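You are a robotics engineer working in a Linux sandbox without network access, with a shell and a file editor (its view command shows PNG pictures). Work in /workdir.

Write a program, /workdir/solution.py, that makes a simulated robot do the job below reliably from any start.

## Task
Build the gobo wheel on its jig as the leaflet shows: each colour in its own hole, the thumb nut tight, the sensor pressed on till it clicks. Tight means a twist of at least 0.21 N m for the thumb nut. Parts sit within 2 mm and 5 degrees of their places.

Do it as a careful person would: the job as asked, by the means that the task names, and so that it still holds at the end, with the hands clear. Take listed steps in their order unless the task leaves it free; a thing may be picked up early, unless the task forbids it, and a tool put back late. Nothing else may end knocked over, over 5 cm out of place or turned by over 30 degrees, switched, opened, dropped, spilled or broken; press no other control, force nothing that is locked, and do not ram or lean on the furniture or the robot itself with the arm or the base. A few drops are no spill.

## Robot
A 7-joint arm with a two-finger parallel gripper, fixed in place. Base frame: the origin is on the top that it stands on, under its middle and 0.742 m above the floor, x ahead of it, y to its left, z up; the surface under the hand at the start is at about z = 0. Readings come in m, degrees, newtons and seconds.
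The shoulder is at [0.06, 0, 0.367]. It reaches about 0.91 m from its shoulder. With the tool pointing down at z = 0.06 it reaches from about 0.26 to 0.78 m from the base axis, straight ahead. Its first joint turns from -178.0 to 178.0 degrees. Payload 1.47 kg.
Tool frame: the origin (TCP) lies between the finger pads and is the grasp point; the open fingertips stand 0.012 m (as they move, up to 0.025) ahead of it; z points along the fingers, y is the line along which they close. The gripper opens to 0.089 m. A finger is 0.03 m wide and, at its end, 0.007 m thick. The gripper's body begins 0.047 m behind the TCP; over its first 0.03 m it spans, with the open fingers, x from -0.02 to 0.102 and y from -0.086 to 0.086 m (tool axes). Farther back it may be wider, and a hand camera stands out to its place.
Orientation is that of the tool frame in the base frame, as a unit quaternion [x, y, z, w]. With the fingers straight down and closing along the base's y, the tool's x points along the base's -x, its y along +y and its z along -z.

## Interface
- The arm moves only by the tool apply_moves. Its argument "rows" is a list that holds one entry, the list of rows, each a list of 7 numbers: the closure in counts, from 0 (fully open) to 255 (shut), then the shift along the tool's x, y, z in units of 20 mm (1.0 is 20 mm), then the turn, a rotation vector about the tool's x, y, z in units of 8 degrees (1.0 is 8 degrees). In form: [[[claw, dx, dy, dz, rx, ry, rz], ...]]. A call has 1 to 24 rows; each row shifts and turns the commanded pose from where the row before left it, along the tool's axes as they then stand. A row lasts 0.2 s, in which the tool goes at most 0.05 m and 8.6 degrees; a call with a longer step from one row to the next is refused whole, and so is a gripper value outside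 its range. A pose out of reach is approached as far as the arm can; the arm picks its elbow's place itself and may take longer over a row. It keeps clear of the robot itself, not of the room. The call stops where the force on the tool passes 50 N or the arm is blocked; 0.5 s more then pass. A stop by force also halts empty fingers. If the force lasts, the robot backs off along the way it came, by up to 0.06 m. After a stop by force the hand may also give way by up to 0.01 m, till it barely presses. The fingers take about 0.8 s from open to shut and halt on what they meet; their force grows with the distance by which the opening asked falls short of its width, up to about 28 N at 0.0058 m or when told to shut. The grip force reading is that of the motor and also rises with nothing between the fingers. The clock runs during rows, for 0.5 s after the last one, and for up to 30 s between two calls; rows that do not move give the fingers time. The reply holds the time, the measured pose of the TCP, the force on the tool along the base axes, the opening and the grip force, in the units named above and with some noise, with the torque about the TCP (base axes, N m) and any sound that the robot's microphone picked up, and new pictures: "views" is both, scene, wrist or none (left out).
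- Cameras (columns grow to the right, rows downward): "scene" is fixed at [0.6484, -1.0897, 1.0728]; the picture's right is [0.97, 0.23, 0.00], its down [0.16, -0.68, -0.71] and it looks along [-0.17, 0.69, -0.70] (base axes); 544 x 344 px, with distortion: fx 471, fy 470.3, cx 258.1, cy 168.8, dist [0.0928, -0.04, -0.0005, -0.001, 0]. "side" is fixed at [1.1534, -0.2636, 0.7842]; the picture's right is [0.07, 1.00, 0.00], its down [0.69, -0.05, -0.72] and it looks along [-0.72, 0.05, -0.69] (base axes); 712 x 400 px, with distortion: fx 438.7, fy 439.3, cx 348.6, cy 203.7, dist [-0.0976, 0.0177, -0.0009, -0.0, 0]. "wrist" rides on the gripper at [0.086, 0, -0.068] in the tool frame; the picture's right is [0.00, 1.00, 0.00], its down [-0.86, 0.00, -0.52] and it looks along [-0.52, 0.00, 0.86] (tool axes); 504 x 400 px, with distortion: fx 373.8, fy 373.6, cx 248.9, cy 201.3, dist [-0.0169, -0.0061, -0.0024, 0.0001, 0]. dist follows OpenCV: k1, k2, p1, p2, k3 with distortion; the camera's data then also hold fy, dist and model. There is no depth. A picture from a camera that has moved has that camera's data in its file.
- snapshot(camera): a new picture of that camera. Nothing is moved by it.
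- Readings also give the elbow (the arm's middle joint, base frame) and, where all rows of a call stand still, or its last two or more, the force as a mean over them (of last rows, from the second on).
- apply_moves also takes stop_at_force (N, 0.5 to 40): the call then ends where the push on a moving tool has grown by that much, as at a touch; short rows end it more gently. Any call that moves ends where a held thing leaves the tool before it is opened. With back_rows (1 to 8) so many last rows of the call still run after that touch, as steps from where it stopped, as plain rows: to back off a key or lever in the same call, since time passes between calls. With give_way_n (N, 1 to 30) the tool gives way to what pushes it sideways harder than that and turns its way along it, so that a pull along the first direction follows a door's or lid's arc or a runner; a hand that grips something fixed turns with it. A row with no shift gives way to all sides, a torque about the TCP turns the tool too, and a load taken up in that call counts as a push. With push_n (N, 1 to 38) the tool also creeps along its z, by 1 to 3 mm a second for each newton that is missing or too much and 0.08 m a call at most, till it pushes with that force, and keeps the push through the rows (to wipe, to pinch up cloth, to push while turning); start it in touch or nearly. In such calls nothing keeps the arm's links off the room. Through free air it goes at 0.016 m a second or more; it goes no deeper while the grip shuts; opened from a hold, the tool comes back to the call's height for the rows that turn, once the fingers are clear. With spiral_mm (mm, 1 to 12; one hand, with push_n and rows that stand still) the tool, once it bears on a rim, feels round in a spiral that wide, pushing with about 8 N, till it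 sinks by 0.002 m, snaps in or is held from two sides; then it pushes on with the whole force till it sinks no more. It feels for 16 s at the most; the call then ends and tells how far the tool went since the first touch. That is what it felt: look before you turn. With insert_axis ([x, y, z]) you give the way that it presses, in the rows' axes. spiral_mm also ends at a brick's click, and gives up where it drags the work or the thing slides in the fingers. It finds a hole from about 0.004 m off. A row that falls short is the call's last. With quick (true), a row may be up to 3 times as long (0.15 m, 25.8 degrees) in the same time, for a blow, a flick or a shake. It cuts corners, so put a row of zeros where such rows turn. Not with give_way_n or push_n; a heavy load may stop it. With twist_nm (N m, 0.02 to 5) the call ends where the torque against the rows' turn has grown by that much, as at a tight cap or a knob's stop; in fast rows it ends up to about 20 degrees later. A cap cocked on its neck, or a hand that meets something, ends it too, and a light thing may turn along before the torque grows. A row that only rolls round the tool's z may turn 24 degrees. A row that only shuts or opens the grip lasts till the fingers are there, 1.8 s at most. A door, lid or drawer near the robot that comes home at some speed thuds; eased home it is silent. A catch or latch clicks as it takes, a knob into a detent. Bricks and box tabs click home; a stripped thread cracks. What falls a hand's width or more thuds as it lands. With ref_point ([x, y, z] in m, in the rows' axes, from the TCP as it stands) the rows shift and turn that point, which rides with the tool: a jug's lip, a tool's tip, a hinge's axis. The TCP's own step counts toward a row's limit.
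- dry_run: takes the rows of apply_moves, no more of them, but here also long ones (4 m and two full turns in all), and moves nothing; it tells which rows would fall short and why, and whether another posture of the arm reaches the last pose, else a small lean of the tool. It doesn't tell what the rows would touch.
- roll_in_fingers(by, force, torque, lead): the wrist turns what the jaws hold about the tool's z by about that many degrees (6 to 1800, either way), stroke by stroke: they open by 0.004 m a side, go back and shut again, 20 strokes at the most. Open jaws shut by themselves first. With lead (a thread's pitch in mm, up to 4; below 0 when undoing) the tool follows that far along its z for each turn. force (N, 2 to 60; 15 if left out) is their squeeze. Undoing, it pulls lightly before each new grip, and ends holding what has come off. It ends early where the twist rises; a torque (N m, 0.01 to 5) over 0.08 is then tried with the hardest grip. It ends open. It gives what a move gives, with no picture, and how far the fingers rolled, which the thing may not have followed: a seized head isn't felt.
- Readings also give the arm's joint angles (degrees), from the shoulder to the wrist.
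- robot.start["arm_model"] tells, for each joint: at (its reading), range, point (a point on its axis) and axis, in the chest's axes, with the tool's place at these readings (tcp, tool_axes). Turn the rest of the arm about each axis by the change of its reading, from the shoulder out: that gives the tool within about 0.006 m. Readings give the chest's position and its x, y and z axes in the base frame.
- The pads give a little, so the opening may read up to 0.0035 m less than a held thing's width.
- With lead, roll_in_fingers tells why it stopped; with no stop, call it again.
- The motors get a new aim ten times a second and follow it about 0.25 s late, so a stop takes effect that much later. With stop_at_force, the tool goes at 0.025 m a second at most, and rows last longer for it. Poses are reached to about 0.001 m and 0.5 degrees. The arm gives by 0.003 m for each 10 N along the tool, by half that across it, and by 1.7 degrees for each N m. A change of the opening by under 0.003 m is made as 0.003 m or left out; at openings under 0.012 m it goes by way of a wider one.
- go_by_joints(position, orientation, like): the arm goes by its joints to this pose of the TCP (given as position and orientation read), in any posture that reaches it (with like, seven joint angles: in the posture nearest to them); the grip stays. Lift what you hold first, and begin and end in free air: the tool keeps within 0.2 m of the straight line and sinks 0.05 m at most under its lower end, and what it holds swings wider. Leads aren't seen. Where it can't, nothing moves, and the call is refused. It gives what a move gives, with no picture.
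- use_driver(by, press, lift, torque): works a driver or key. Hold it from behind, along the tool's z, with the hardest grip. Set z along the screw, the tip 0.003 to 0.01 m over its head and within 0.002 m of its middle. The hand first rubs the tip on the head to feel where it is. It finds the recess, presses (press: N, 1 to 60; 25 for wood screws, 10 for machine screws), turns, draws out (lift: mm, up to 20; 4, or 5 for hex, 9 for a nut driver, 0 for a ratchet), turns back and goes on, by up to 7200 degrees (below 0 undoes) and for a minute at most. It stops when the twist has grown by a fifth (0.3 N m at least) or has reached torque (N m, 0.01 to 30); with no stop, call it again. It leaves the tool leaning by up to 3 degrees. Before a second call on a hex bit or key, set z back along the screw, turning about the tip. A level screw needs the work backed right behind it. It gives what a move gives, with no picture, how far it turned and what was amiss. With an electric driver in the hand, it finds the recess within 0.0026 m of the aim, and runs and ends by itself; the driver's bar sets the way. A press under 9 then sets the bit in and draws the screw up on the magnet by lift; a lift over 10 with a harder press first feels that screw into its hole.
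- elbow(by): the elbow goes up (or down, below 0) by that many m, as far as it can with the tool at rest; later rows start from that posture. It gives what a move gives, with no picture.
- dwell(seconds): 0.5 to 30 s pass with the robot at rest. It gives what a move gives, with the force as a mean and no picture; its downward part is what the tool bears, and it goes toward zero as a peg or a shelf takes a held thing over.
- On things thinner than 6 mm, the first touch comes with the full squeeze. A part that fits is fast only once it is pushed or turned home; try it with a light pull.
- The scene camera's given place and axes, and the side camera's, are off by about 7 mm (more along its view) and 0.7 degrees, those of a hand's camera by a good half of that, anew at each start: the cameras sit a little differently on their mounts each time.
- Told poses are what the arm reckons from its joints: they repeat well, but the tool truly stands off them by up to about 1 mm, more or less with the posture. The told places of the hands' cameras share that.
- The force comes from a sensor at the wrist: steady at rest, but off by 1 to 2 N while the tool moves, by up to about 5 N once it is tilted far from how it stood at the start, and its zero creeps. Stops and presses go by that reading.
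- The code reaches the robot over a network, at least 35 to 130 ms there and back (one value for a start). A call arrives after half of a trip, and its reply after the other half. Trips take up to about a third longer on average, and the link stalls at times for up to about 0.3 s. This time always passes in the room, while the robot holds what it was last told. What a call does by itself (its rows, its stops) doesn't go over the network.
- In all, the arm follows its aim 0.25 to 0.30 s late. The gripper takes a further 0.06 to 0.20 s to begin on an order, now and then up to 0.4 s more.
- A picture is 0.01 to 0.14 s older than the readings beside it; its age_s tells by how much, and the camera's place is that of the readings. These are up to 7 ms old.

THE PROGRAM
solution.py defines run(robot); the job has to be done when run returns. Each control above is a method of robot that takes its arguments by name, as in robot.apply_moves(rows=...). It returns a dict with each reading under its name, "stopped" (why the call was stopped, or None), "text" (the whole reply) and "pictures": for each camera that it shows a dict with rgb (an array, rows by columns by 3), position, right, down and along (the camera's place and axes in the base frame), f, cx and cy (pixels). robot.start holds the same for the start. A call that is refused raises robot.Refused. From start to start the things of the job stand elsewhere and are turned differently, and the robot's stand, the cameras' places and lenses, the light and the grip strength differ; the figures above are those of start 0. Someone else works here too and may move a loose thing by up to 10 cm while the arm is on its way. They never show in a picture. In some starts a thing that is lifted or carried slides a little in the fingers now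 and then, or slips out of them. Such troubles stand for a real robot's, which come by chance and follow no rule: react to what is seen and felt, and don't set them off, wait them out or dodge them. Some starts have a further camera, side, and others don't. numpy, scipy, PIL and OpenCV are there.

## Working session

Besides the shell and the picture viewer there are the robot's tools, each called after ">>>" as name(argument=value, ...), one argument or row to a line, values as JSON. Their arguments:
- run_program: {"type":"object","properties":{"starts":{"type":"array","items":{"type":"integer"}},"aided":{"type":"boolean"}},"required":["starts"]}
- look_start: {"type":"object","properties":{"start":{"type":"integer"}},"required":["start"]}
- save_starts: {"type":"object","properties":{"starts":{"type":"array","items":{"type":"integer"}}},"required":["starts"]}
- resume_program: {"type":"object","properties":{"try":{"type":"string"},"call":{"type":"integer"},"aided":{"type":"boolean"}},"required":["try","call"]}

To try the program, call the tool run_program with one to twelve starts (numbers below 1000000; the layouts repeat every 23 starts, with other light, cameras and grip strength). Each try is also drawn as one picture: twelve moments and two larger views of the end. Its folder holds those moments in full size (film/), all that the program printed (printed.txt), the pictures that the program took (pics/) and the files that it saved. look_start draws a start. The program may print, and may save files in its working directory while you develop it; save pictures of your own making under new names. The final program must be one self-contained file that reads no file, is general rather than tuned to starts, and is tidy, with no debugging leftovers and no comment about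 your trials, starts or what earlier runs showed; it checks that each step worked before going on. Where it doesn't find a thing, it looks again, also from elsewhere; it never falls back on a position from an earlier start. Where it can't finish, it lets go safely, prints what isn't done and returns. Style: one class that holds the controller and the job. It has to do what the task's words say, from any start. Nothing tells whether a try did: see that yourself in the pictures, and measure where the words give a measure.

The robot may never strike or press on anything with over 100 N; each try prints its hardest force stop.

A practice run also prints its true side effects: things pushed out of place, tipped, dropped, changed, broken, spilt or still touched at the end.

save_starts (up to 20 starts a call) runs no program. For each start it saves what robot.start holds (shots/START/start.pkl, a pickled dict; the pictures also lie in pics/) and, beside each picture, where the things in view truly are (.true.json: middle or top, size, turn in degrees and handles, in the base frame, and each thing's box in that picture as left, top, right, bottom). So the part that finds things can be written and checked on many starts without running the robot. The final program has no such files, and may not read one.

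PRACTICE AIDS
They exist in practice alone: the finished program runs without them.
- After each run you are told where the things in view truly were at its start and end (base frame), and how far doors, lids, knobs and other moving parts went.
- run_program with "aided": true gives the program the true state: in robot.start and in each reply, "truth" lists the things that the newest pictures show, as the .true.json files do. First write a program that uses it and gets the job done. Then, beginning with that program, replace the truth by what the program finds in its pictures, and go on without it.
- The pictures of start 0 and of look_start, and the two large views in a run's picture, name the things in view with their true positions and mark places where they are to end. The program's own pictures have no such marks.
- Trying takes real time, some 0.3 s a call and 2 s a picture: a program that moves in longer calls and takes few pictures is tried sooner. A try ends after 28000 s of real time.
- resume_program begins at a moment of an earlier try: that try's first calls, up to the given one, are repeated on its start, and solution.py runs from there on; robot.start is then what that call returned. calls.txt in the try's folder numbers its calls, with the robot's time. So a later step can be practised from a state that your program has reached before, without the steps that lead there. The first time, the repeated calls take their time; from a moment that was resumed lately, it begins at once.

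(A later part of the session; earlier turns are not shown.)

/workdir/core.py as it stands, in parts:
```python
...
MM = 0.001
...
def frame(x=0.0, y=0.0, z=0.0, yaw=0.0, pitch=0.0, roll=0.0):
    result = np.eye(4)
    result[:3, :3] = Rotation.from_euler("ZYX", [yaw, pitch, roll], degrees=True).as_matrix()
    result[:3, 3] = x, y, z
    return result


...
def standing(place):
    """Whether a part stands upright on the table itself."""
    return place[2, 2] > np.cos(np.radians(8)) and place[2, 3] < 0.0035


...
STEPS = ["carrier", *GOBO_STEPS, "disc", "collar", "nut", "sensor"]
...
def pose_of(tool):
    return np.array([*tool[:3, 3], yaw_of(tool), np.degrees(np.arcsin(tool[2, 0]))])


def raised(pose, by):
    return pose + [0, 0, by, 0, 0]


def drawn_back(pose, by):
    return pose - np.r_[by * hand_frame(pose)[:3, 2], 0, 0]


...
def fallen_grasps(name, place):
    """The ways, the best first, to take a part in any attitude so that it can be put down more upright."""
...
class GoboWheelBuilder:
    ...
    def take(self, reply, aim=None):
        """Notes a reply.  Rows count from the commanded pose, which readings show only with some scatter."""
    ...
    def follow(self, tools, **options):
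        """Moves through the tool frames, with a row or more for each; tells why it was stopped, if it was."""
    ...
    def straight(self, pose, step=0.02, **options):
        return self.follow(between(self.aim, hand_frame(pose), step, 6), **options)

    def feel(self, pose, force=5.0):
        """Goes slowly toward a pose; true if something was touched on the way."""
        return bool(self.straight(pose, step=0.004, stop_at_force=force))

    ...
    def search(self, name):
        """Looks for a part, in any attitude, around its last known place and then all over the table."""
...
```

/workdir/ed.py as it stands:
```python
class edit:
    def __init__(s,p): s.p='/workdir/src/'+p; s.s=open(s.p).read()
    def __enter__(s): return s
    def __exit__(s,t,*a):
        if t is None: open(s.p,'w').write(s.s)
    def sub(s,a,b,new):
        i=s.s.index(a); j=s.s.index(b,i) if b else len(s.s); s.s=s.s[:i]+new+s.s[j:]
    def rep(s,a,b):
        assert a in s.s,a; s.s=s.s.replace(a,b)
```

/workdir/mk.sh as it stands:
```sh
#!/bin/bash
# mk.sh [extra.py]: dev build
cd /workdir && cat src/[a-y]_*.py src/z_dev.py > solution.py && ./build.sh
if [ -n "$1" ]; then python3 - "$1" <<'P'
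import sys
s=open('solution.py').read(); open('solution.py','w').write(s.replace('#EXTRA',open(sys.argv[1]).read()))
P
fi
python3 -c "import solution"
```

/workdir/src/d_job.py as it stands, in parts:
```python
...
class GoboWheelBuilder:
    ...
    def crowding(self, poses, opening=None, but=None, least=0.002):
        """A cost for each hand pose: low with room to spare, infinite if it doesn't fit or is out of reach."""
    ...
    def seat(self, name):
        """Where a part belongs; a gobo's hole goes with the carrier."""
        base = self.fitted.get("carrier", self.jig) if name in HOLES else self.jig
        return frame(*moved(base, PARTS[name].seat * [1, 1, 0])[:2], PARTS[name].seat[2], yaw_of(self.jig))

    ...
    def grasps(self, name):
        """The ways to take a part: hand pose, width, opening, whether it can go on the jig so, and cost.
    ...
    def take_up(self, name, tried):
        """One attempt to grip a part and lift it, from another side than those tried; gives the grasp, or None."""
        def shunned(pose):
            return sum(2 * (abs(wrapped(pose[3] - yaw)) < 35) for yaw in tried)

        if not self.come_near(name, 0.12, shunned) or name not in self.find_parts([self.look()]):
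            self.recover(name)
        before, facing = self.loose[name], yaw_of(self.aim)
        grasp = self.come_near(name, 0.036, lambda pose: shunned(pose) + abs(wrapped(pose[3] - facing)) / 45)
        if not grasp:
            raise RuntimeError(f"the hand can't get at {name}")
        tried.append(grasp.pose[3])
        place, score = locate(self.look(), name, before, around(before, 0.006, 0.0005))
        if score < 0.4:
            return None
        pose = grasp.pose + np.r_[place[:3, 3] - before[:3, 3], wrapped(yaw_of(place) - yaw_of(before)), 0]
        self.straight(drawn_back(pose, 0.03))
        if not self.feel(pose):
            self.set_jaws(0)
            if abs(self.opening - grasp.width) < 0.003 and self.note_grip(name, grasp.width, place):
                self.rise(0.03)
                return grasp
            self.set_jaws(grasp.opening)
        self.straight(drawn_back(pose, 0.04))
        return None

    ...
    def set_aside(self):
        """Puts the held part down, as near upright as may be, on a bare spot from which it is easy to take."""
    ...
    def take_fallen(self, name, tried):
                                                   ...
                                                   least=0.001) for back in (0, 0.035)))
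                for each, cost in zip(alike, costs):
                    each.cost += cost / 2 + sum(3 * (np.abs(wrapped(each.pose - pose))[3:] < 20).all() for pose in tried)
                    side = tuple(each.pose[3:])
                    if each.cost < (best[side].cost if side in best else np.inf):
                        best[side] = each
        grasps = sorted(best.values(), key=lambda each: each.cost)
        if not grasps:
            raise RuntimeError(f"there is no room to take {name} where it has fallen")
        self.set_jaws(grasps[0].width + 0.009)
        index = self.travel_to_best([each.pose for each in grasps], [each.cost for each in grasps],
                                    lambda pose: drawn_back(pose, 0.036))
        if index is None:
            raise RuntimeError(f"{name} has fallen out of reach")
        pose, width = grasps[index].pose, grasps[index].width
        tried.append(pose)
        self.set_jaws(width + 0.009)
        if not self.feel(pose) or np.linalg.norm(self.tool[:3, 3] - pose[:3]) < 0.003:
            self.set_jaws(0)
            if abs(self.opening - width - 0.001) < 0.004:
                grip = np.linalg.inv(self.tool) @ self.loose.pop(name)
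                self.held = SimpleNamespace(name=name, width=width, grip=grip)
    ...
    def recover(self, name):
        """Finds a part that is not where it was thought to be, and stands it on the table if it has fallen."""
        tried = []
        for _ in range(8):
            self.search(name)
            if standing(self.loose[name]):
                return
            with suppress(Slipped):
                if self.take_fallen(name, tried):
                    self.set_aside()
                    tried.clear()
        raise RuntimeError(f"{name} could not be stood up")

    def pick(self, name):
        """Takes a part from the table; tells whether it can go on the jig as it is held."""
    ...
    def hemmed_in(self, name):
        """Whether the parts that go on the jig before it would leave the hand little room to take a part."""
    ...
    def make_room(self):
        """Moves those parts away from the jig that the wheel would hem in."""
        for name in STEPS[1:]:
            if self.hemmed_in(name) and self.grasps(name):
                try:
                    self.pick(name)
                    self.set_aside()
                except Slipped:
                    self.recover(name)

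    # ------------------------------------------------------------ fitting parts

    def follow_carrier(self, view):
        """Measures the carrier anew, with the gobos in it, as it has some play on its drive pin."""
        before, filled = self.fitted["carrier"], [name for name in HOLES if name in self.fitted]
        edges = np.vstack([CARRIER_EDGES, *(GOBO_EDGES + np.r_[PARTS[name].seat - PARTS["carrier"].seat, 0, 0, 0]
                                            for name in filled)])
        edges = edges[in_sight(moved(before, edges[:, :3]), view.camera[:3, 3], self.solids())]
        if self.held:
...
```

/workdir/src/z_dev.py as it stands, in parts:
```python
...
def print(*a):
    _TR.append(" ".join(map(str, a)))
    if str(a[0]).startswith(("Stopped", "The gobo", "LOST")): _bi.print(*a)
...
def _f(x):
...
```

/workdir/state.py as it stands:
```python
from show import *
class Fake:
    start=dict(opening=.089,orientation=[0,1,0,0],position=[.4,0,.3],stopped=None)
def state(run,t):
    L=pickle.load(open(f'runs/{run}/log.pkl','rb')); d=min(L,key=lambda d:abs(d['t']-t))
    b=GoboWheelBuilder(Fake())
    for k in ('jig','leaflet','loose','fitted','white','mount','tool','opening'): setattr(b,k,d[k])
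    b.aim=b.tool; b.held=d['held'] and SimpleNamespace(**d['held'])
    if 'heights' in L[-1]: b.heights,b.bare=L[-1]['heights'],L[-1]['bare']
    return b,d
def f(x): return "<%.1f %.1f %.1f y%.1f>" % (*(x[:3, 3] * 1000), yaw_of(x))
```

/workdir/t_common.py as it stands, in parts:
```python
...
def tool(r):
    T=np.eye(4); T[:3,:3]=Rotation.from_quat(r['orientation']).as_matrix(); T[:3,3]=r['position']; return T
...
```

View /workdir/v/a.png

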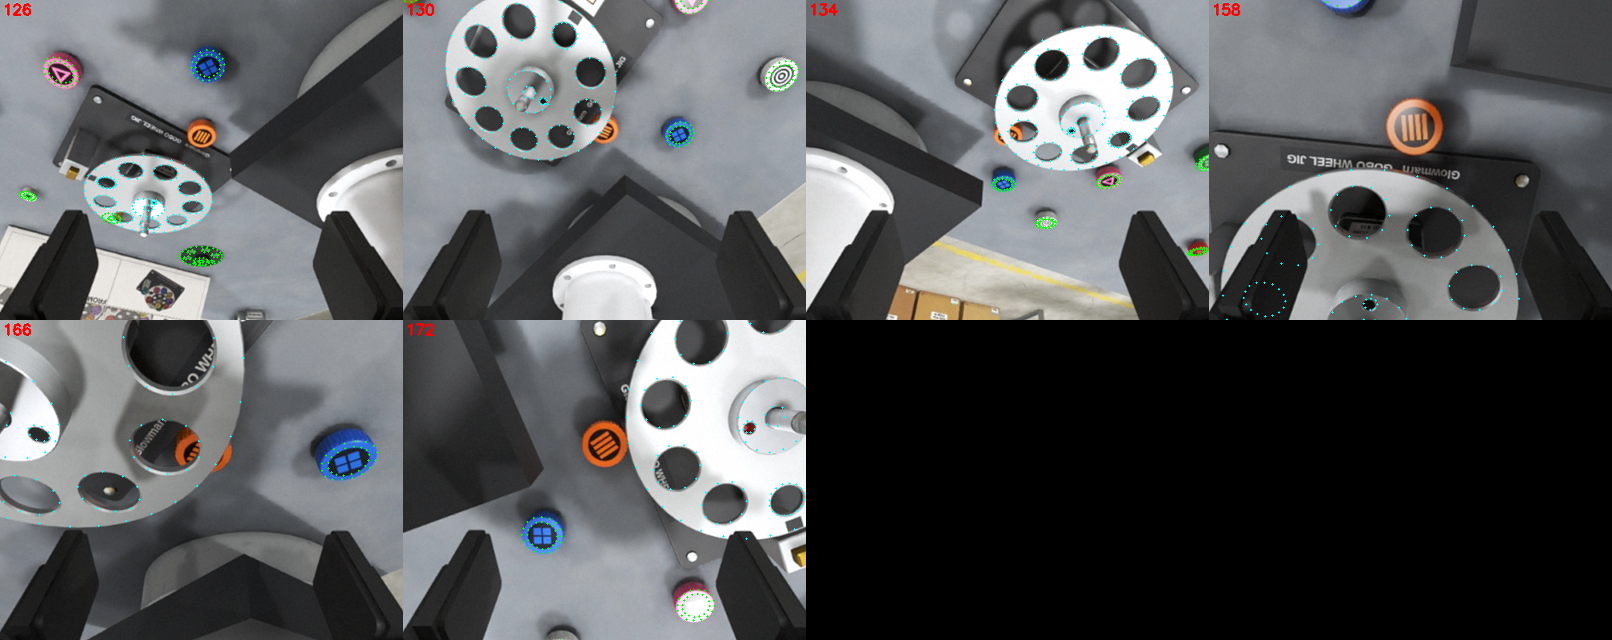

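```bash
cd /workdir && python3 - <<'E'
from ed import *
with edit('d_job.py') as e:
    e.rep('''        """Finds a part that is not where it was thought to be, and stands it on the table if it has fallen."""''',
    '''        """Finds a part anew, and stands it on a free spot if it has fallen or no plain grasp can get at it."""''')
    e.rep('''            if standing(self.loose[name]):
                return
''','''            if standing(self.loose[name]) and self.grasps(name):
                return
''')
    e.rep('''        if not grasp:
            raise RuntimeError(f"the hand can't get at {name}")
''','''        if not grasp:
            return None
''')
    e.sub('''            if self.hemmed_in(name) and self.grasps(name):''','''    # ------------------------------------------------------------ fitting parts''',
'''            if self.hemmed_in(name):
                try:
                    self.pick(name)
                    self.set_aside()
                except Slipped:
                    self.recover(name)

''')
    e.rep('there is no room to take {name} where it has fallen','there is no room to take {name}')
    e.rep('{name} has fallen out of reach','{name} lies out of reach')
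E
./mk.sh; cat > t24.py <<'E'
from state import *
b,d=state('025_start152',90.9)
b.loose['orange']=frame(.1730,-.1370)
for names in ([],['carrier'],STEPS[:9]):
    b.fitted={n:b.seat(n) for n in names if n!='orange'}
    G=fallen_grasps('orange',b.loose['orange'])
    c=np.maximum(*(b.crowding([drawn_back(e.pose,k) for e in G],0.041,least=0.001) for k in (0,.035)))
    print('  fallen',len(G),np.isfinite(c).sum(),sorted({tuple(G[i].pose[3:].astype(int).tolist()) for i in np.flatnonzero(np.isfinite(c))}))
E
python3 t24.py
```

```text
  fallen 8208 94 [(20, -18), (20, -11), (30, -25), (30, -18), (60, 52), (70, 45), (70, 52), (80, 31), (80, 38), (80, 45), (80, 52), (90, 24), (90, 31), (160, 10), (160, 17), (170, 10), (170, 17), (180, 10), (180, 17), (190, 10), (190, 17), (200, 10), (200, 17), (210, 24), (260, -32), (270, -32), (270, -25), (280, -32), (280, -25), (290, -32), (290, -25), (300, -25), (310, -18), (320, -18), (320, -11), (330, -18), (330, -11)]
  fallen 8208 0 []
  fallen 8208 0 []
```

>>> run_program(
  starts=[152,139],
)

```text
start 152: the program ran to its end; ended at 693 s after 407 calls; force stops 1, the hardest at 69 N; side effects: none; picture: runs/026_start152/film.png
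truly, at the start (base frame, m): gobo carrier middle [0.251, 0.082, 0.008], turned -28.0 degrees; red gobo middle [0.177, -0.593, 0.009], turned 121.0 degrees; white gobo middle [0.067, -0.304, 0.009], turned -60.0 degrees; green gobo middle [0.303, -0.366, 0.009], turned -128.0 degrees; orange gobo middle [0.173, -0.137, 0.01], turned -76.0 degrees; purple gobo middle [0.418, -0.377, 0.009], turned 16.0 degrees; yellow gobo middle [0.323, -0.547, 0.009], turned -71.0 degrees; blue gobo middle [0.1, -0.189, 0.009], turned 159.0 degrees; pink gobo middle [0.197, -0.297, 0.009], turned 137.0 degrees; retaining disc middle [0.437, 0.079, 0.007], turned -159.0 degrees; nylon collar middle [0.438, -0.259, 0.005], turned 38.0 degrees; thumb nut middle [0.408, -0.134, 0.007], turned -164.0 degrees; index sensor middle [0.424, -0.473, 0.011], turned -148.0 degrees; leaflet middle [0.624, -0.039, 0.133], turned -83.0 degrees
truly, at the end (base frame, m): gobo carrier middle [0.265, -0.147, 0.066], turned -87.0 degrees; red gobo middle [0.303, -0.188, 0.065], turned 96.0 degrees; white gobo middle [0.321, -0.154, 0.065], turned -35.0 degrees; green gobo middle [0.312, -0.117, 0.065], turned -114.0 degrees; orange gobo middle [0.282, -0.094, 0.065], turned 19.0 degrees; purple gobo middle [0.244, -0.096, 0.065], turned 86.0 degrees; yellow gobo middle [0.216, -0.122, 0.065], turned -119.0 degrees; blue gobo middle [0.21, -0.159, 0.065], turned 174.0 degrees; pink gobo middle [0.231, -0.192, 0.065], turned 90.0 degrees; retaining disc middle [0.265, -0.147, 0.081], turned 153.0 degrees; nylon collar middle [0.265, -0.147, 0.092], turned 39.0 degrees; thumb nut middle [0.265, -0.147, 0.104], turned 158.0 degrees; index sensor middle [0.27, -0.234, 0.073], turned -87.0 degrees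; leaflet middle [0.624, -0.039, 0.133], turned -83.0 degrees
The gobo wheel is built.

start 139: the program ran to its end; ended at 596 s after 351 calls; force stops 0; side effects: none; picture: runs/026_start139/film.png
truly, at the start (base frame, m): gobo carrier middle [0.2, 0.657, 0.008], turned -19.0 degrees; red gobo middle [0.059, 0.393, 0.009], turned -3.0 degrees; white gobo middle [0.321, 0.147, 0.009], turned -84.0 degrees; green gobo middle [0.367, 0.077, 0.009], turned 89.0 degrees; orange gobo middle [0.427, 0.429, 0.009], turned -63.0 degrees; purple gobo middle [0.463, 0.112, 0.009], turned -49.0 degrees; yellow gobo middle [0.208, 0.251, 0.009], turned -155.0 degrees; blue gobo middle [0.168, 0.468, 0.009], turned 0.0 degrees; pink gobo middle [0.408, 0.507, 0.009], turned -161.0 degrees; retaining disc middle [0.475, 0.241, 0.007], turned -175.0 degrees; nylon collar middle [0.317, 0.282, 0.005], turned -35.0 degrees; thumb nut middle [0.373, 0.261, 0.007], turned -90.0 degrees; index sensor middle [0.265, -0.106, 0.011], turned 151.0 degrees
truly, at the end (base frame, m): gobo carrier middle [0.287, 0.419, 0.066], turned -93.0 degrees; red gobo middle [0.321, 0.374, 0.065], turned -47.0 degrees; white gobo middle [0.342, 0.406, 0.065], turned -27.0 degrees; green gobo middle [0.337, 0.445, 0.065], turned -153.0 degrees; orange gobo middle [0.308, 0.47, 0.065], turned -33.0 degrees; purple gobo middle [0.27, 0.472, 0.065], turned -53.0 degrees; yellow gobo middle [0.24, 0.449, 0.065], turned -149.0 degrees; blue gobo middle [0.232, 0.412, 0.065], turned -21.0 degrees; pink gobo middle [0.249, 0.377, 0.065], turned -134.0 degrees; retaining disc middle [0.287, 0.419, 0.081], turned -152.0 degrees; thumb nut middle [0.286, 0.419, 0.104],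 turned -115.0 degrees; index sensor middle [0.283, 0.331, 0.073], turned -92.0 degrees; leaflet middle [0.675, 0.289, 0.133], turned -95.0 degrees
The gobo wheel is built.
```

```bash
cd /workdir && grep -n -B14 -A8 "passed its limit" runs/026_start152/trace.txt | cut -c1-200; grep -h "ROLLED\|HEARD\|ELBOW\|press_sensor" runs/026_start1*/trace.txt; grep -A25 "fit_part nut" runs/026_start139/trace.txt | cut -c1-180
```

```text
45- 116.8 travel (250.0 81.9 150.9 y21.6 t0.0 tw-2) (250.0 81.9 30.9 y21.6 t0.0 tw-2) -> True q[7, -38, 27, 180, 27, 37, -15] cpu0.5
46- 117.6 find_parts [view] -> {'blue', 'carrier'}  cpu1.2
47- 122.1 travel (250.8 81.6 66.9 y21.6 t0.0 tw-2) (250.8 81.6 30.9 y21.6 t0.0 tw-2) -> True q[11, 2, 18, 179, 18, -1, -10] cpu0.0
48-   locate carrier [-0.0274 -0.2225] -0.2 0.79
49- 126.0 feel (250.8 81.4 30.9 y21.5 t0.0 tw-2) -> False (251.2 81.6 30.6 y21.6 t0.0 tw-2) F[-0.3, -0.1, -0.5] o54.8 cpu0.0
50-   locate carrier [-0.632 -0.707] 0.1 0.66
51- 128.4 note_grip carrier 0.0386 <250.8 81.4 0.0 y-28.5 t0.0> -> True {name=carrier width=0.0386 grip=<-1.1 0.6 30.6 y50.0 t179.9>} o39.6 cpu0.0
52- 129.7 take_up carrier [21.6398] -> {pose=(250.8 81.6 30.9 y21.6 t0.0 tw-2) width=0.0386 opening=0.0546 cost=0.3002 direct=True}  cpu2.8
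53-   WAY 4 0.147
54- 134.6 travel (266.1 -146.4 146.6 y-36.8 t0.0 tw-1) (266.1 -146.4 88.6 y-36.8 t0.0 tw-1) -> True q[1, -26, -46, 171, -35, 33, 25] cpu1.1
55- 135.4 check_grip view -> True {name=carrier width=0.0386 grip=<-1.1 0.6 30.6 y50.0 t179.9>} o39.6 cpu0.0
56- 138.2 feel (266.1 -146.4 85.6 y-36.8 t0.0 tw-1) 4 -> True (265.9 -146.5 125.3 y-36.8 t0.0 tw-1) F[-0.3, -0.2, -2.0] o39.6 foot36.7 cpu0.0
57- 140.1 check_grip view -> True {name=carrier width=0.0386 grip=<-1.1 0.6 30.6 y50.0 t179.9>} o39.6 cpu0.0
58- 144.3 feel (266.1 -146.4 85.6 y-36.8 t0.0 tw-1) 4 -> True (265.6 -146.6 97.7 y-36.7 t0.1 tw-1) F[-0.6, -0.3, -2.1] o39.6 foot9.1 cpu0.0
59:   STOPPED stopped in row 2: the force on the tool passed its limit at 69 N (the readings are from after the stop); the commanded pose is now the measured one 149.3
60- 150.1 feel (265.2 -147.1 85.6 y-36.3 t0.1 tw-1) 4 -> True (265.3 -147.1 86.2 y-36.3 t0.0 tw-1) F[0.0, -0.5, -0.5] o39.6 foot-2.4 cpu0.0
61- 150.1 lower_onto_seat carrier -> True  cpu1.3
62- 153.0 let_go -> <264.1 -147.0 55.6 y-86.3 t0.1>  cpu0.0
63-   locate carrier [-0.5371  0.1178] -0.8 0.77
64- 153.8 sits_right carrier view -86.2761 -> True  cpu0.0
65- 153.8 fit_part carrier -> None  cpu4.2
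66- 158.0 travel (139.9 -379.8 153.4 y281.7 t0.0 tw-0) (139.9 -379.8 33.4 y281.7 t0.0 tw-0) -> True q[-13, 10, -64, 145, 17, 32, -12] cpu0.1
67- 158.8 find_parts [view] -> {'orange', 'pink', 'blue', 'white'}  cpu0.9
   ROLLED 600.0 [0.2865, 0.4197, 0.1313] [59.3, 19.9, 2.4, 127.6, -2.6, 31.9, -0.7] 443.1
   ROLLED 600.0 [0.2861, 0.4196, 0.1288] [73.3, 20.9, -11.4, 127.1, 7.6, 32.6, 152.8] 476.9
   ROLLED 600.0 [0.2861, 0.4194, 0.1262] [74.0, 21.4, -12.2, 126.8, 8.8, 32.8, 159.0] 515.5
   ROLLED 362.0 [0.2858, 0.4195, 0.1251] [56.6, 21.1, 5.1, 127.1, -4.1, 32.1, 63.8] 549.8
   HEARD snap 588.3
 589.5 press_sensor -> None  cpu0.1
   ROLLED 600.0 [0.2649, -0.1467, 0.1335] [-47.5, -16.9, 15.2, 172.8, 11.6, 23.7, 139.4] 537.6
   ROLLED 600.0 [0.2643, -0.1467, 0.1306] [-51.1, -16.3, 19.6, 172.7, 15.0, 23.3, 157.5] 575.9
   ROLLED 600.0 [0.2653, -0.1473, 0.1281] [-51.9, -15.0, 20.3, 172.0, 14.1, 23.2, 161.0] 614.3
   ROLLED 370.0 [0.2649, -0.1466, 0.1263] [-37.9, -14.1, 3.0, 172.8, 1.4, 21.4, 77.8] 649.0
   HEARD snap 685.7
 686.9 press_sensor -> None  cpu0.1
 553.4 fit_part nut -> None  cpu1.4
 558.2 travel (258.5 -103.8 152.2 y329.6 t0.0 tw-3) (258.5 -103.8 32.2 y329.6 t0.0 tw-3) -> True q[-14, -30, -20, 177, -18, 34, 14] cpu0.1
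 559.0 find_parts [view] -> {'sensor'}  cpu0.2
 561.9 travel (260.3 -103.1 68.2 y330.4 t0.0 tw-2) (260.3 -103.1 32.2 y330.4 t0.0 tw-2) -> True q[-13, 3, -10, 176, 14, 2, -6] cpu0.0
   locate sensor [0.2934 0.2431] -2.0 0.68
 565.9 feel (260.6 -102.8 32.2 y328.4 t0.0 tw-4) -> False (260.9 -102.6 32.7 y-31.4 t-0.0 tw-4) F[-0.5, 0.5, 0.0] o39.5 cpu0.0
   locate sensor [-0.0659  0.3569] -0.8 0.50
 567.9 note_grip sensor 0.0235 <260.6 -102.8 0.0 y148.4 t0.0> -> True {name=sensor width=0.0235 grip=<-0.4 0.0 33.2 y-180.0 t179.9>} o24.0 cpu0.1
 569.1 take_up sensor [330.4171] -> {pose=(260.3 -103.1 32.2 y330.4 t0.0 tw-2) width=0.0235 opening=0.0395 cost=0.5276 direct=True}  cpu0.8
   WAY 4 0.109
 573.4 travel (281.5 325.7 109.2 y87.4 t0.1 tw32) (281.5 325.7 95.2 y87.4 t0.1 tw32) -> True q[37, 13, 18, 145, -10, 23, -24] cpu0.1
 574.2 check_grip view -> True {name=sensor width=0.0235 grip=<-0.4 0.0 33.2 y-180.0 t179.9>} o24.0 cpu0.0
 576.6 feel (281.5 325.7 93.2 y87.4 t0.1 tw32) 4 -> True (282.5 326.4 96.3 y87.2 t0.0 tw32) F[-0.6, 0.3, -0.1] o24.0 foot1.1 cpu0.0
 576.6 lower_onto_seat sensor -> True  cpu0.2
 579.3 let_go -> <282.5 326.0 63.1 y-92.8 t0.1>  cpu0.0
   locate sensor [0.9212 0.016 ] 1.0 0.70
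 580.1 sits_right sensor view -92.7549 -> True  cpu0.0
 580.1 fit_part sensor -> None  cpu1.1
 582.4 travel (282.4 325.4 138.5 y88.3 t0.0 tw33) (282.4 325.4 108.5 y88.3 t0.0 tw33) -> True q[38, 8, 17, 145, -4, 28, -30] cpu0.0
 584.7 feel (282.4 325.4 105.5 y88.3 t0.0 tw33) 4 -> True (283.5 326.2 110.1 y88.2 t0.1 tw33) F[-0.5, 0.4, 0.8] o0.0 cpu0.0
   HEARD snap 588.3
 589.5 press_sensor -> None  cpu0.1
 591.4 travel (255.0 362.2 206.5 y61.7 t31.0 tw0) (255.0 362.2 206.5 y61.7 t31.0 tw0) -> True q[56, -6, 19, 159, 58, -7, -45] cpu0.0
 594.0 follow_carrier view -> None <0.3 0.5 58.0 y-0.2 t0.0> cpu0.0
   locate orange [-0.0239 -0.2314] 1.6 0.73
 594.0 sits_right orange view -1.5500 -> True  cpu0.0
```

```bash
cd /workdir && grep "note_grip\| foot" runs/026_start152/trace.txt | sed 's/0.0[0-9]* <.*grip=/ /' | cut -c1-150 | head -40; grep " 14[0-9]\.[0-9] s" runs/026_start152/calls.txt; cat bias.py; python3 bias.py 025 026
```

```text
  97.5 note_grip orange  <-7.4 -0.0 35.5 y180.0 t168.0>} o32.7 cpu0.0
 105.8 feel (140.0 -379.9 24.3 y-78.1 t12.0 tw0) 4 -> True (139.9 -379.5 36.3 y-78.3 t12.2 tw-0) F[0.0, 0.0, -0.6] o32.7 foot-56.0 cpu0.0
 128.4 note_grip carrier  <-1.1 0.6 30.6 y50.0 t179.9>} o39.6 cpu0.0
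 138.2 feel (266.1 -146.4 85.6 y-36.8 t0.0 tw-1) 4 -> True (265.9 -146.5 125.3 y-36.8 t0.0 tw-1) F[-0.3, -0.2, -2.0] o39.6 foot36.7 cpu0.0
 144.3 feel (266.1 -146.4 85.6 y-36.8 t0.0 tw-1) 4 -> True (265.6 -146.6 97.7 y-36.7 t0.1 tw-1) F[-0.6, -0.3, -2.1] o39.6 foot9.1 cpu0.0
 150.1 feel (265.2 -147.1 85.6 y-36.3 t0.1 tw-1) 4 -> True (265.3 -147.1 86.2 y-36.3 t0.0 tw-1) F[0.0, -0.5, -0.5] o39.6 foot-2.4 cpu0.0
 169.3 note_grip orange  <-0.5 -0.6 33.2 y-80.1 t179.9>} o32.7 cpu0.0
 178.6 feel (280.8 -92.9 86.2 y-86.9 t0.1 tw-64) 4 -> True (281.1 -92.9 87.4 y-87.1 t0.3 tw-64) F[-0.5, 0.1, 1.5] o32.7 foot-1.8 cpu0.0
 196.5 note_grip green  <-0.5 0.0 33.3 y-60.2 t179.9>} o32.7 cpu0.0
 204.1 feel (311.5 -116.9 86.3 y-47.0 t-0.1 tw-22) 4 -> True (312.0 -117.6 87.6 y-46.8 t0.3 tw-22) F[-0.4, -0.7, 1.1] o32.7 foot-1.7 cpu0.0
 222.7 note_grip white  <-0.5 0.0 33.7 y-90.0 t179.8>} o32.0 cpu0.0
 231.5 feel (319.3 -155.1 86.7 y-66.8 t0.0 tw-36) 4 -> True (319.5 -154.6 88.9 y-66.7 t0.2 tw-36) F[-0.4, -0.4, 1.4] o32.0 foot-0.8 cpu0.0
 248.2 note_grip red  <-0.5 -0.3 32.8 y-80.3 t179.7>} o32.7 cpu0.0
 257.3 feel (300.8 -188.5 85.8 y-107.1 t0.2 tw-69) 4 -> True (300.6 -188.7 87.9 y-107.2 t0.4 tw-69) F[-0.3, -0.5, 1.6] o32.7 foot-0.9 cpu0.0
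 273.3 note_grip pink  <-0.7 -0.5 33.1 y-80.3 t180.0>} o32.7 cpu0.0
 280.8 feel (228.6 -190.4 86.1 y-127.1 t0.0 tw-79) 4 -> True (228.6 -190.1 91.2 y-127.0 t0.1 tw-79) F[-0.3, -0.4, -0.6] o32.3 foot2.1 cpu0.0
 298.8 note_grip blue  <6.1 -0.1 36.0 y-80.4 t167.9>} o32.0 cpu0.0
 305.1 feel (140.3 -381.5 24.5 y-78.1 t-12.0 tw0) 4 -> True (141.4 -381.7 36.5 y-78.1 t-11.6 tw-0) F[-0.4, -0.4, 0.1] o32.0 foot-56.0 cpu0.0
 319.7 note_grip blue  <-0.6 -0.2 33.1 y-79.9 t179.7>} o32.0 cpu0.0
 327.6 feel (209.3 -157.5 86.1 y-66.7 t0.1 tw-20) 4 -> True (209.9 -158.0 89.1 y-66.7 t0.5 tw-20) F[-0.2, -0.3, 1.9] o32.0 foot-0.0 cpu0.0
 348.1 note_grip yellow  <5.1 -0.4 35.5 y-60.5 t168.1>} o32.7 cpu0.0
 358.3 feel (214.7 -122.3 88.8 y-106.7 t-11.9 tw-68) 4 -> True (215.4 -123.0 91.3 y-107.0 t-11.8 tw-69) F[-1.2, -0.1, 2.8] o32.7 foot-0.5 cpu0.0
 374.8 note_grip purple  <-0.3 -0.6 33.4 y-49.9 t179.8>} o32.3 cpu0.1
 384.0 feel (243.0 -96.2 86.4 y23.3 t-0.2 tw51) 4 -> True (243.4 -96.5 91.3 y23.2 t-0.3 tw51) F[0.1, -0.1, -0.1] o32.3 foot1.9 cpu0.0
 409.7 note_grip disc  <-0.7 0.0 30.8 y20.2 t179.9>} o32.0 cpu0.1
 417.7 feel (265.7 -146.3 101.8 y-6.6 t-0.0 tw29) 4 -> True (265.3 -146.6 125.6 y-6.7 t-0.1 tw29) F[-0.2, -0.4, -0.5] o32.0 foot20.8 cpu0.0
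 421.8 feel (265.7 -146.3 101.8 y-6.6 t-0.0 tw29) 4 -> True (265.9 -146.2 138.4 y-6.7 t0.0 tw29) F[-0.1, -0.3, -0.3] o32.0 foot33.6 cpu0.0
 432.4 feel (264.7 -147.5 101.8 y-6.7 t-0.3 tw29) 4 -> True (264.7 -147.5 105.0 y-6.7 t-0.3 tw29) F[0.0, -0.3, -0.1] o31.7 foot0.2 cpu0.0
 456.5 note_grip collar  <-0.5 -0.4 27.8 y-30.0 t179.7>} o21.5 cpu0.0
 463.9 feel (265.2 -146.7 111.8 y-26.8 t0.2 tw9) 4 -> True (265.1 -147.0 122.0 y-26.9 t0.1 tw9) F[-0.5, -0.5, -0.2] o21.5 foot7.2 cpu0.0
 468.1 feel (265.2 -146.7 111.8 y-26.8 t0.2 tw9) 4 -> True (265.6 -147.0 133.7 y-26.8 t0.2 tw9) F[-0.5, -0.5, -0.2] o21.5 foot18.9 cpu0.0
 476.6 feel (264.3 -146.9 111.8 y-26.7 t0.4 tw9) 4 -> True (264.4 -147.1 114.2 y-26.7 t0.4 tw9) F[-0.3, -0.5, -0.1] o21.5 foot-0.6 cpu0.0
 493.5 note_grip nut  <-0.1 -0.3 29.2 y-20.1 t179.9>} o29.7 cpu0.0
 500.1 feel (264.9 -146.5 132.2 y-36.9 t-0.1 tw-1) 4 -> True (264.7 -146.6 135.5 y-37.0 t0.0 tw-1) F[1.0, -1.4, -2.6] o28.7 foot9.3 cpu0.0
 665.0 note_grip sensor  <-0.1 -0.0 37.9 y90.0 t180.0>} o20.1 cpu0.1
 672.1 feel (270.3 -240.1 97.9 y3.2 t0.0 tw52) 4 -> True (270.4 -240.3 103.4 y3.3 t0.2 tw52) F[0.1, -0.4, 0.0] o20.1 foot3.5 cpu0.0
 676.3 feel (270.3 -240.1 97.9 y3.2 t0.0 tw52) 4 -> True (270.6 -240.6 100.9 y3.4 t0.0 tw52) F[-0.1, -0.5, 1.0] o20.1 foot1.0 cpu0.0
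83 140.1 s apply_moves
84 141.0 s apply_moves
85 144.3 s apply_moves
86 149.3 s apply_moves
import re,sys,glob,numpy as np
from collections import defaultdict
np.set_printoptions(precision=2,suppress=True,linewidth=200)
def rot(v,a): a=np.radians(a); return np.array([v[0]*np.cos(a)+v[1]*np.sin(a),-v[0]*np.sin(a)+v[1]*np.cos(a)])
S=defaultdict(list)
for f in sorted(sum([glob.glob(f'runs/{a}*/trace.txt') for a in sys.argv[1:]],[])):
    L=open(f).read().split('\n'); jx,jy,ja=map(float,re.search(r'jig <(\S+) (\S+) \S+ y(\S+)','\n'.join(L)).groups())
    feels=[]
    for i,l in enumerate(L):
        if ' take_up ' in l: feels=[]
        m=re.search(r'feel \((\S+) (\S+) \S+ y(\S+) .*-> \w+ \((\S+) (\S+) (\S+) .*foot(\S+)',l)
        if m: feels.append(list(map(float,m.groups())))
        m=re.search(r'lower_onto_seat (\w+) -> True',l)
        if m:
            n=m.group(1); k=n if n in('carrier','disc','collar','nut','sensor') else 'gobo'
            a,z=feels[0],feels[-1]; d=rot(np.subtract(z[3:5],a[:2]),a[2]); loc=np.zeros(2)
            for l2 in L[i:i+5]:
                m=re.search(rf'locate {n} \[\s*(\S+)\s+(\S+?)\s*\]',l2)
                if m: loc=np.array(m.groups(),float); break
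            S[k].append([len(feels),*d,*rot(loc,a[2]),z[-1]])
            if k=='sensor': print(f[5:17],len(feels),'yaw%4.0f'%((a[2]-ja+45)%360-45),'moved',d,'tcp in jig',rot(np.subtract(z[3:5],[jx,jy]),ja),'seen hand',rot(loc,a[2]),'seen jig',rot(loc,ja))
for k,v in S.items():
    v=np.array(v); print(k,len(v),'tries',np.bincount(v[:,0].astype(int))[1:],'moved',np.median(v[:,1:3],0),'multi',v[v[:,0]>2,1:3].mean(0) if (v[:,0]>2).any() else '','seen',np.median(v[:,3:5],0),v[:,3:5].std(0),'foot',v[:,5].mean().round(1),v[:,5].std().round(1))
026_start139 1 yaw 180 moved [ 0.74 -0.97] tcp in jig [92.85  0.91] seen hand [ 0.06 -0.92] seen jig [-0.06  0.92]
026_start152 2 yaw  90 moved [ 0.27 -0.52] tcp in jig [94.57  0.32] seen hand [-0.61 -0.53] seen jig [ 0.53 -0.61]
carrier 14 tries [11  1  2] moved [0.04 0.04] multi [ 0.32 -0.76] seen [0.03 0.05] [0.36 0.28] foot -0.2 0.7
gobo 104 tries [102   2] moved [0.42 0.18] multi  seen [0.02 0.04] [0.23 0.25] foot -0.3 0.7
disc 13 tries [10  1  2] moved [ 0.1  -0.26] multi [-0.98  0.14] seen [0.2 0. ] [0.46 0.33] foot 0.2 0.3
collar 13 tries [8 4 1] moved [ 0.04 -0.  ] multi [-0.53 -0.72] seen [0.19 0.02] [0.39 0.34] foot 0.1 0.3
nut 13 tries [13] moved [-0.16 -0.01] multi  seen [0. 0.] [0. 0.] foot 9.5 0.3
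sensor 2 tries [1 1] moved [ 0.51 -0.74] multi  seen [-0.28 -0.72] [0.33 0.2 ] foot 1.0 0.1
```

```bash
cd /workdir && cat > x_exp4.py <<'E'
def _main(b):
    r=b.robot; P=_bi.print; b.claw=255
    def show(w): P(w,b.reply['time_s'],_f(pose_of(b.tool)),b.reply.get('mean force'),b.reply.get('heard'),(b.reply['stopped'] or '')[:150])
    p0=np.array([.2661,-.1464,.0856,-36.8,0])
    def reset(h=.058,off=(0,0)):
        p=p0+[*off,0,0,0]
        b.straight(raised(pose_of(b.aim),p[2]+h-b.aim[2,3]),step=.01); b.straight(raised(p,h)); b.feel(p,4); show('reset'); return p
    for off in ((0,0),(0.0005,0.0005),(0.001,0.001),(-.0025,-.0005)):
        p=reset(off=off)
        b.straight(np.r_[b.tool[:2,3],p[2:]],step=.004,stop_at_force=6,give_way_n=1); show(' giveway')
        if b.tool[2,3]>.091:
            b.follow([b.aim]*6,push_n=5,give_way_n=1); show(' push')
        if b.tool[2,3]>.091:
            b.follow([b.aim]*2,push_n=2,spiral_mm=2); show(' spiral')
    for i in range(2):
        reset(); b.follow([b.aim]*2,push_n=2,spiral_mm=2); show(' spiral'); P(b.reply['text'][-300:])
E
./mk.sh x_exp4.py
```

```text
(no output)
```

>>> resume_program(
  try="026_start152",
  call=85,
)

```text
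start 152: the program ran to its end; ended at 242 s after 30 calls; force stops 5, the hardest at 82 N; side effects: gobo disc is still touched; picture: runs/027_start152/film.png
truly, at the start (base frame, m): gobo carrier middle [0.251, 0.082, 0.008], turned -28.0 degrees; red gobo middle [0.177, -0.593, 0.009], turned 121.0 degrees; white gobo middle [0.067, -0.304, 0.009], turned -60.0 degrees; green gobo middle [0.303, -0.366, 0.009], turned -128.0 degrees; orange gobo middle [0.173, -0.137, 0.01], turned -76.0 degrees; purple gobo middle [0.418, -0.377, 0.009], turned 16.0 degrees; yellow gobo middle [0.323, -0.547, 0.009], turned -71.0 degrees; blue gobo middle [0.1, -0.189, 0.009], turned 159.0 degrees; pink gobo middle [0.197, -0.297, 0.009], turned 137.0 degrees; retaining disc middle [0.437, 0.079, 0.007], turned -159.0 degrees; nylon collar middle [0.438, -0.259, 0.005], turned 38.0 degrees; thumb nut middle [0.408, -0.134, 0.007], turned -164.0 degrees; index sensor middle [0.424, -0.473, 0.011], turned -148.0 degrees; leaflet middle [0.624, -0.039, 0.133], turned -83.0 degrees
truly, at the end (base frame, m): gobo carrier middle [0.265, -0.147, 0.066], turned -91.0 degrees; red gobo middle [0.177, -0.593, 0.009], turned 121.0 degrees; white gobo middle [0.067, -0.304, 0.009], turned -60.0 degrees; green gobo middle [0.303, -0.366, 0.009], turned -128.0 degrees; orange gobo middle [0.14, -0.38, 0.009], turned 25.0 degrees; purple gobo middle [0.418, -0.377, 0.009], turned 16.0 degrees; yellow gobo middle [0.323, -0.547, 0.009], turned -71.0 degrees; blue gobo middle [0.1, -0.189, 0.009], turned 159.0 degrees; pink gobo middle [0.197, -0.297, 0.009], turned 137.0 degrees; retaining disc middle [0.437, 0.079, 0.007], turned -159.0 degrees; nylon collar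 middle [0.438, -0.259, 0.005], turned 38.0 degrees; thumb nut middle [0.408, -0.134, 0.007], turned -164.0 degrees; index sensor middle [0.424, -0.473, 0.011], turned -148.0 degrees; leaflet middle [0.624, -0.039, 0.133], turned -83.0 degrees
as asked; the commanded pose now lies on the row's line, as far along as the tool got
 giveway 195.5 (266.0 -146.4 123.3 y-36.8 t-0.1 tw-1) None None stopped in row 5: the force on the tool changed by as much as was asked; the commanded pose now lies on the row's line, as far along as the tool got
 push 197.3 (265.9 -146.8 112.2 y-36.8 t-0.1 tw-1) [-0.18, -0.38, -1.72] None 
 spiral 210.2 (266.6 -147.9 86.0 y-36.4 t-0.3 tw-1) [-0.48, -0.48, 0.13] None stopped in row 2: the force on the tool passed its limit at 60 N (the readings are from after the stop); the commanded pose is now the measured one
reset 214.3 (265.0 -147.6 135.0 y-36.7 t0.5 tw-1) None None stopped in row 5: the force on the tool changed by as much as was asked; the commanded pose now lies on the row's line, as far along as the tool got
 giveway 217.8 (265.5 -147.9 86.6 y-36.6 t-0.3 tw-1) None None stopped in row 13: the force on the tool changed by as much as was asked; the commanded pose now lies on the row's line, as far along as the tool got
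reset 223.2 (265.8 -146.8 106.4 y-36.7 t-0.1 tw-1) None None stopped in row 11: the force on the tool changed by as much as was asked; the commanded pose now lies on the row's line, as far along as the tool got
 spiral 229.7 (266.3 -148.2 86.0 y-36.5 t-0.3 tw-1) [-0.65, -1.02, 0.93] None stopped in row 2: the force on the tool passed its limit at 69 N (the readings are from after the stop); the commanded pose is now the measured one
.0192]
chest position: [0.0001, 0.0, 0.3671]
chest axes: [[1.0, 0.0, 0.0], [0.0, 1.0, -0.0001], [0.0, 0.0001, 1.0]]
stops so far: 4, the hardest at 82 N
stopped in row 2: the force on the tool passed its limit at 69 N (the readings are from after the stop); the commanded pose is now the measured one
reset 235.4 (266.1 -147.0 100.5 y-36.8 t0.2 tw-1) None None stopped in row 13: the force on the tool changed by as much as was asked; the commanded pose now lies on the row's line, as far along as the tool got
 spiral 242.0 (266.1 -148.1 86.2 y-35.6 t-0.3 tw0) [-0.68, -1.44, 0.52] None stopped in row 2: the force on the tool passed its limit at 54 N (the readings are from after the stop); the commanded pose is now the measured one
.0086]
chest position: [0.0001, 0.0, 0.3671]
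chest axes: [[1.0, -0.0001, 0.0], [0.0001, 1.0, 0.0], [0.0, 0.0, 1.0]]
stops so far: 5, the hardest at 82 N
stopped in row 2: the force on the tool passed its limit at 54 N (the readings are from after the stop); the commanded pose is now the measured one
```

```bash
cd /workdir && cut -c1-130 runs/027_start152/printed.txt | head -20; grep -l "passed its limit" runs/0*/trace.txt; grep -h -A3 "lower_onto_seat\| foot" runs/025_*/trace.txt | grep -B3 "lower_onto_seat \(carrier\|disc\|collar\)" | grep -c foot; python3 - <<'E'
import glob,re
for f in sorted(glob.glob('/workdir/runs/0[12][5690]_*/trace.txt')):
    feels=[]
    for l in open(f):
        if ' take_up ' in l: feels=[]
        m=re.search(r'feel \((\S+) (\S+) \S+ y(\S+) .*-> \w+ \((\S+) (\S+) (\S+) .*foot(\S+)',l)
        if m: feels.append(list(map(float,m.groups())))
        m=re.search(r'lower_onto_seat (\w+) -> (\w+)',l)
        if m and len(feels)>1: print(f[14:26],m.group(1),m.group(2)[0],[x[-1] for x in feels],'moved %.1f %.1f'%(feels[-1][3]-feels[0][0],feels[-1][4]-feels[0][1]),end=' | ')
E
```

```text
reset 148.5 (266.2 -146.6 125.2 y-36.7 t0.1 tw-1) None None stopped in row 7: the force on the tool changed by as much as was aske
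 giveway 149.4 (266.1 -146.4 124.8 y-36.8 t-0.0 tw-1) None None stopped in row 2: the force on the tool changed by as much as was 
 push 151.2 (265.7 -146.7 113.7 y-36.8 t0.1 tw-1) [-0.23, -0.37, -1.86] None 
 spiral 171.4 (266.3 -148.1 86.1 y-36.3 t-0.1 tw-1) [0.01, -0.38, 0.18] None stopped in row 2: the force on the tool passed its li
reset 175.8 (266.4 -146.4 126.9 y-36.7 t-0.1 tw-1) None None stopped in row 6: the force on the tool changed by as much as was ask
 giveway 176.9 (266.1 -146.5 123.2 y-36.7 t-0.1 tw-1) None None stopped in row 3: the force on the tool changed by as much as was 
 push 178.7 (266.2 -146.7 112.7 y-36.8 t-0.1 tw-1) [-0.26, -0.38, -1.73] None 
 spiral 189.8 (266.2 -147.3 86.2 y-36.3 t0.0 tw-1) [-0.35, -0.78, -1.29] None stopped in row 2: the force on the tool passed its l
reset 193.9 (266.9 -146.0 135.3 y-36.9 t0.0 tw-2) None None stopped in row 4: the force on the tool changed by as much as was aske
 giveway 195.5 (266.0 -146.4 123.3 y-36.8 t-0.1 tw-1) None None stopped in row 5: the force on the tool changed by as much as was 
 push 197.3 (265.9 -146.8 112.2 y-36.8 t-0.1 tw-1) [-0.18, -0.38, -1.72] None 
 spiral 210.2 (266.6 -147.9 86.0 y-36.4 t-0.3 tw-1) [-0.48, -0.48, 0.13] None stopped in row 2: the force on the tool passed its l
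reset 214.3 (265.0 -147.6 135.0 y-36.7 t0.5 tw-1) None None stopped in row 5: the force on the tool changed by as much as was aske
 giveway 217.8 (265.5 -147.9 86.6 y-36.6 t-0.3 tw-1) None None stopped in row 13: the force on the tool changed by as much as was 
reset 223.2 (265.8 -146.8 106.4 y-36.7 t-0.1 tw-1) None None stopped in row 11: the force on the tool changed by as much as was as
 spiral 229.7 (266.3 -148.2 86.0 y-36.5 t-0.3 tw-1) [-0.65, -1.02, 0.93] None stopped in row 2: the force on the tool passed its l
.0192]
chest position: [0.0001, 0.0, 0.3671]
chest axes: [[1.0, 0.0, 0.0], [0.0, 1.0, -0.0001], [0.0, 0.0001, 1.0]]
stops so far: 4, the hardest at 82 N
runs/019_start116/trace.txt
runs/020_start112/trace.txt
runs/026_start152/trace.txt
runs/027_start152/trace.txt
42
015_start13/ disc T [20.8, -0.2] moved 0.3 0.0 | 015_start2/t sensor T [6.4, 6.3, 1.2] moved 0.5 -2.3 | 016_start101 sensor T [5.6, 5.3, 1.2] moved 0.7 -0.9 | 016_start102 collar T [7.6, 7.7, -0.2] moved -1.4 0.1 | 016_start102 sensor T [5.6, 5.9, 1.3] moved -0.2 0.9 | 016_start103 sensor T [5.8, 1.7] moved 0.6 0.2 | 016_start104 disc T [21.6, 0.5] moved 0.5 0.0 | 016_start104 collar T [7.4, 1.4] moved -0.1 -0.1 | 016_start104 sensor T [7.1, 5.5, 0.9] moved -0.3 0.9 | 016_start105 sensor T [5.9, 5.5, 1.4] moved -0.5 -0.9 | 016_start107 carrier T [36.8, 0.9] moved -0.1 -0.2 | 016_start107 collar T [19.7, 20.4, 0.1] moved -0.6 0.0 | 016_start109 carrier T [37.6, 0.6] moved 0.3 -0.4 | 016_start109 white T [3.4, 3.2, -0.9] moved -5.1 6.9 | 016_start109 disc T [21.0, 0.4] moved 0.2 -0.3 | 016_start110 carrier T [36.7, 15.6, -1.2] moved -1.6 1.2 | 016_start110 blue T [3.1, -0.7] moved 0.1 0.3 | 016_start110 disc T [21.0, 0.8] moved -0.1 -0.4 | 016_start111 carrier T [18.3, 19.5, -0.2] moved -1.1 0.6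 | 019_start112 collar T [7.4, 0.1] moved -0.3 -0.1 | 019_start113 carrier T [29.4, 26.5, -1.4] moved -0.1 1.2 | 019_start113 pink T [2.9, 2.6, -2.0] moved -0.1 2.1 | 019_start113 collar T [8.0, 7.6, -0.1] moved -0.6 -0.3 | 019_start113 sensor T [5.2, 6.4, 1.2] moved -0.2 -0.3 | 019_start114 purple T [2.6, 0.3] moved 0.0 -1.3 | 019_start114 collar T [19.3, 7.5, 0.3] moved -0.5 0.6 | 019_start115 sensor T [5.7, 1.4] moved -0.2 0.3 | 019_start116 carrier T [36.8, -0.2] moved 0.2 0.0 | 019_start116 disc T [20.6, 0.4] moved -0.2 0.2 | 019_start117 collar T [8.4, -0.0] moved 0.2 -0.4 | 019_start117 sensor T [6.2, 5.2, 1.4] moved -1.0 -0.3 | 019_start118 collar T [20.5, -0.0] moved -0.3 0.2 | 019_start118 sensor T [5.7, 6.2, 1.1] moved 0.0 0.0 | 019_start120 carrier T [37.0, 36.8, -1.2] moved -1.1 0.2 | 019_start120 collar T [8.1, 0.0] moved -0.2 -0.5 | 019_start120 sensor T [5.9, 6.1, 0.5] moved -0.5 0.5 | 019_start121 carrier T [37.5, -0.0] moved -0.5 -0.2 | 019_start121 collar T [7.5, 7.4, -0.4] moved -0.2 -1.0 | 019_start121 sensor T [6.6, 6.1, 1.3] moved -0.2 -0.4 | 019_start123 carrier T [36.9, -0.4] moved -0.1 -0.3 | 019_start123 pink T [3.5, 2.4] moved 0.0 0.1 | 019_start123 disc T [20.6, 4.4, -0.7] moved 0.3 -0.8 | 019_start129 sensor T [5.3, 6.5, 6.0, 5.6, -0.3] moved -1.5 -0.2 | 025_start122 carrier T [8.0, 8.1, -0.0] moved 0.7 -0.7 | 025_start122 white T [3.6, -0.0] moved 0.0 0.4 | 025_start124 carrier T [36.4, -0.3] moved 0.4 -0.1 | 025_start127 blue T [3.3, 0.2] moved 0.9 0.3 | 025_start127 collar T [7.5, 0.6] moved 0.0 -0.2 | 025_start128 collar T [7.9, 0.1] moved 0.1 -0.2 | 025_start131 disc T [20.7, 21.0, -0.4] moved -1.8 0.7 | 025_start135 collar T [7.9, 0.0] moved 0.3 0.4 | 025_start139 disc T [21.0, 0.8] moved 0.1 -0.4 | 025_start139 collar T [7.9, 0.1] moved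 -0.3 0.1 | 026_start152 carrier T [36.7, 9.1, -2.4] moved -0.8 -0.7 | 026_start152 disc T [20.8, 33.6, 0.2] moved -1.0 -1.2 | 026_start152 collar T [7.2, 18.9, -0.6] moved -0.8 -0.4 | 026_start152 sensor T [3.5, 1.0] moved 0.3 -0.5 | 
```

```bash
cd /workdir && cat > x_exp4.py <<'E'
def _main(b):
    r=b.robot; P=_bi.print; b.claw=255
    def show(w): P(w,b.reply['time_s'],_f(pose_of(b.tool))[:22],b.reply.get('mean force'),(b.reply['stopped'] or '')[8:60])
    def raw(d):
        d=np.array(d)*MM@b.tool[:3,:3]/.02
        b.take(r.apply_moves(rows=[[[255,*d.tolist(),0,0,0]]+[[255,0,0,0,0,0,0]]*3])); show(np.round(d@b.tool[:3,:3].T*20,1))
    p0=np.array([.2653,-.1473,.0856,-36.8,0])
    show('start'); raw([0,0,0]); raw([0,0,-1]); raw([0,0,-1]); raw([0,0,-1]); raw([0,0,8])
    for d in ((1,0),(1,0),(-2,0),(-1,0),(-1,0),(-1,0),(2.3,0),(0,1),(0,1),(0,-2),(0,-1),(0,-1),(0,-1),(0,2.3)): raw([*d,0])
    b.feel(np.r_[b.tool[:2,3],p0[2:]],4); show('feel')
E
./mk.sh x_exp4.py
```

```text
(no output)
```

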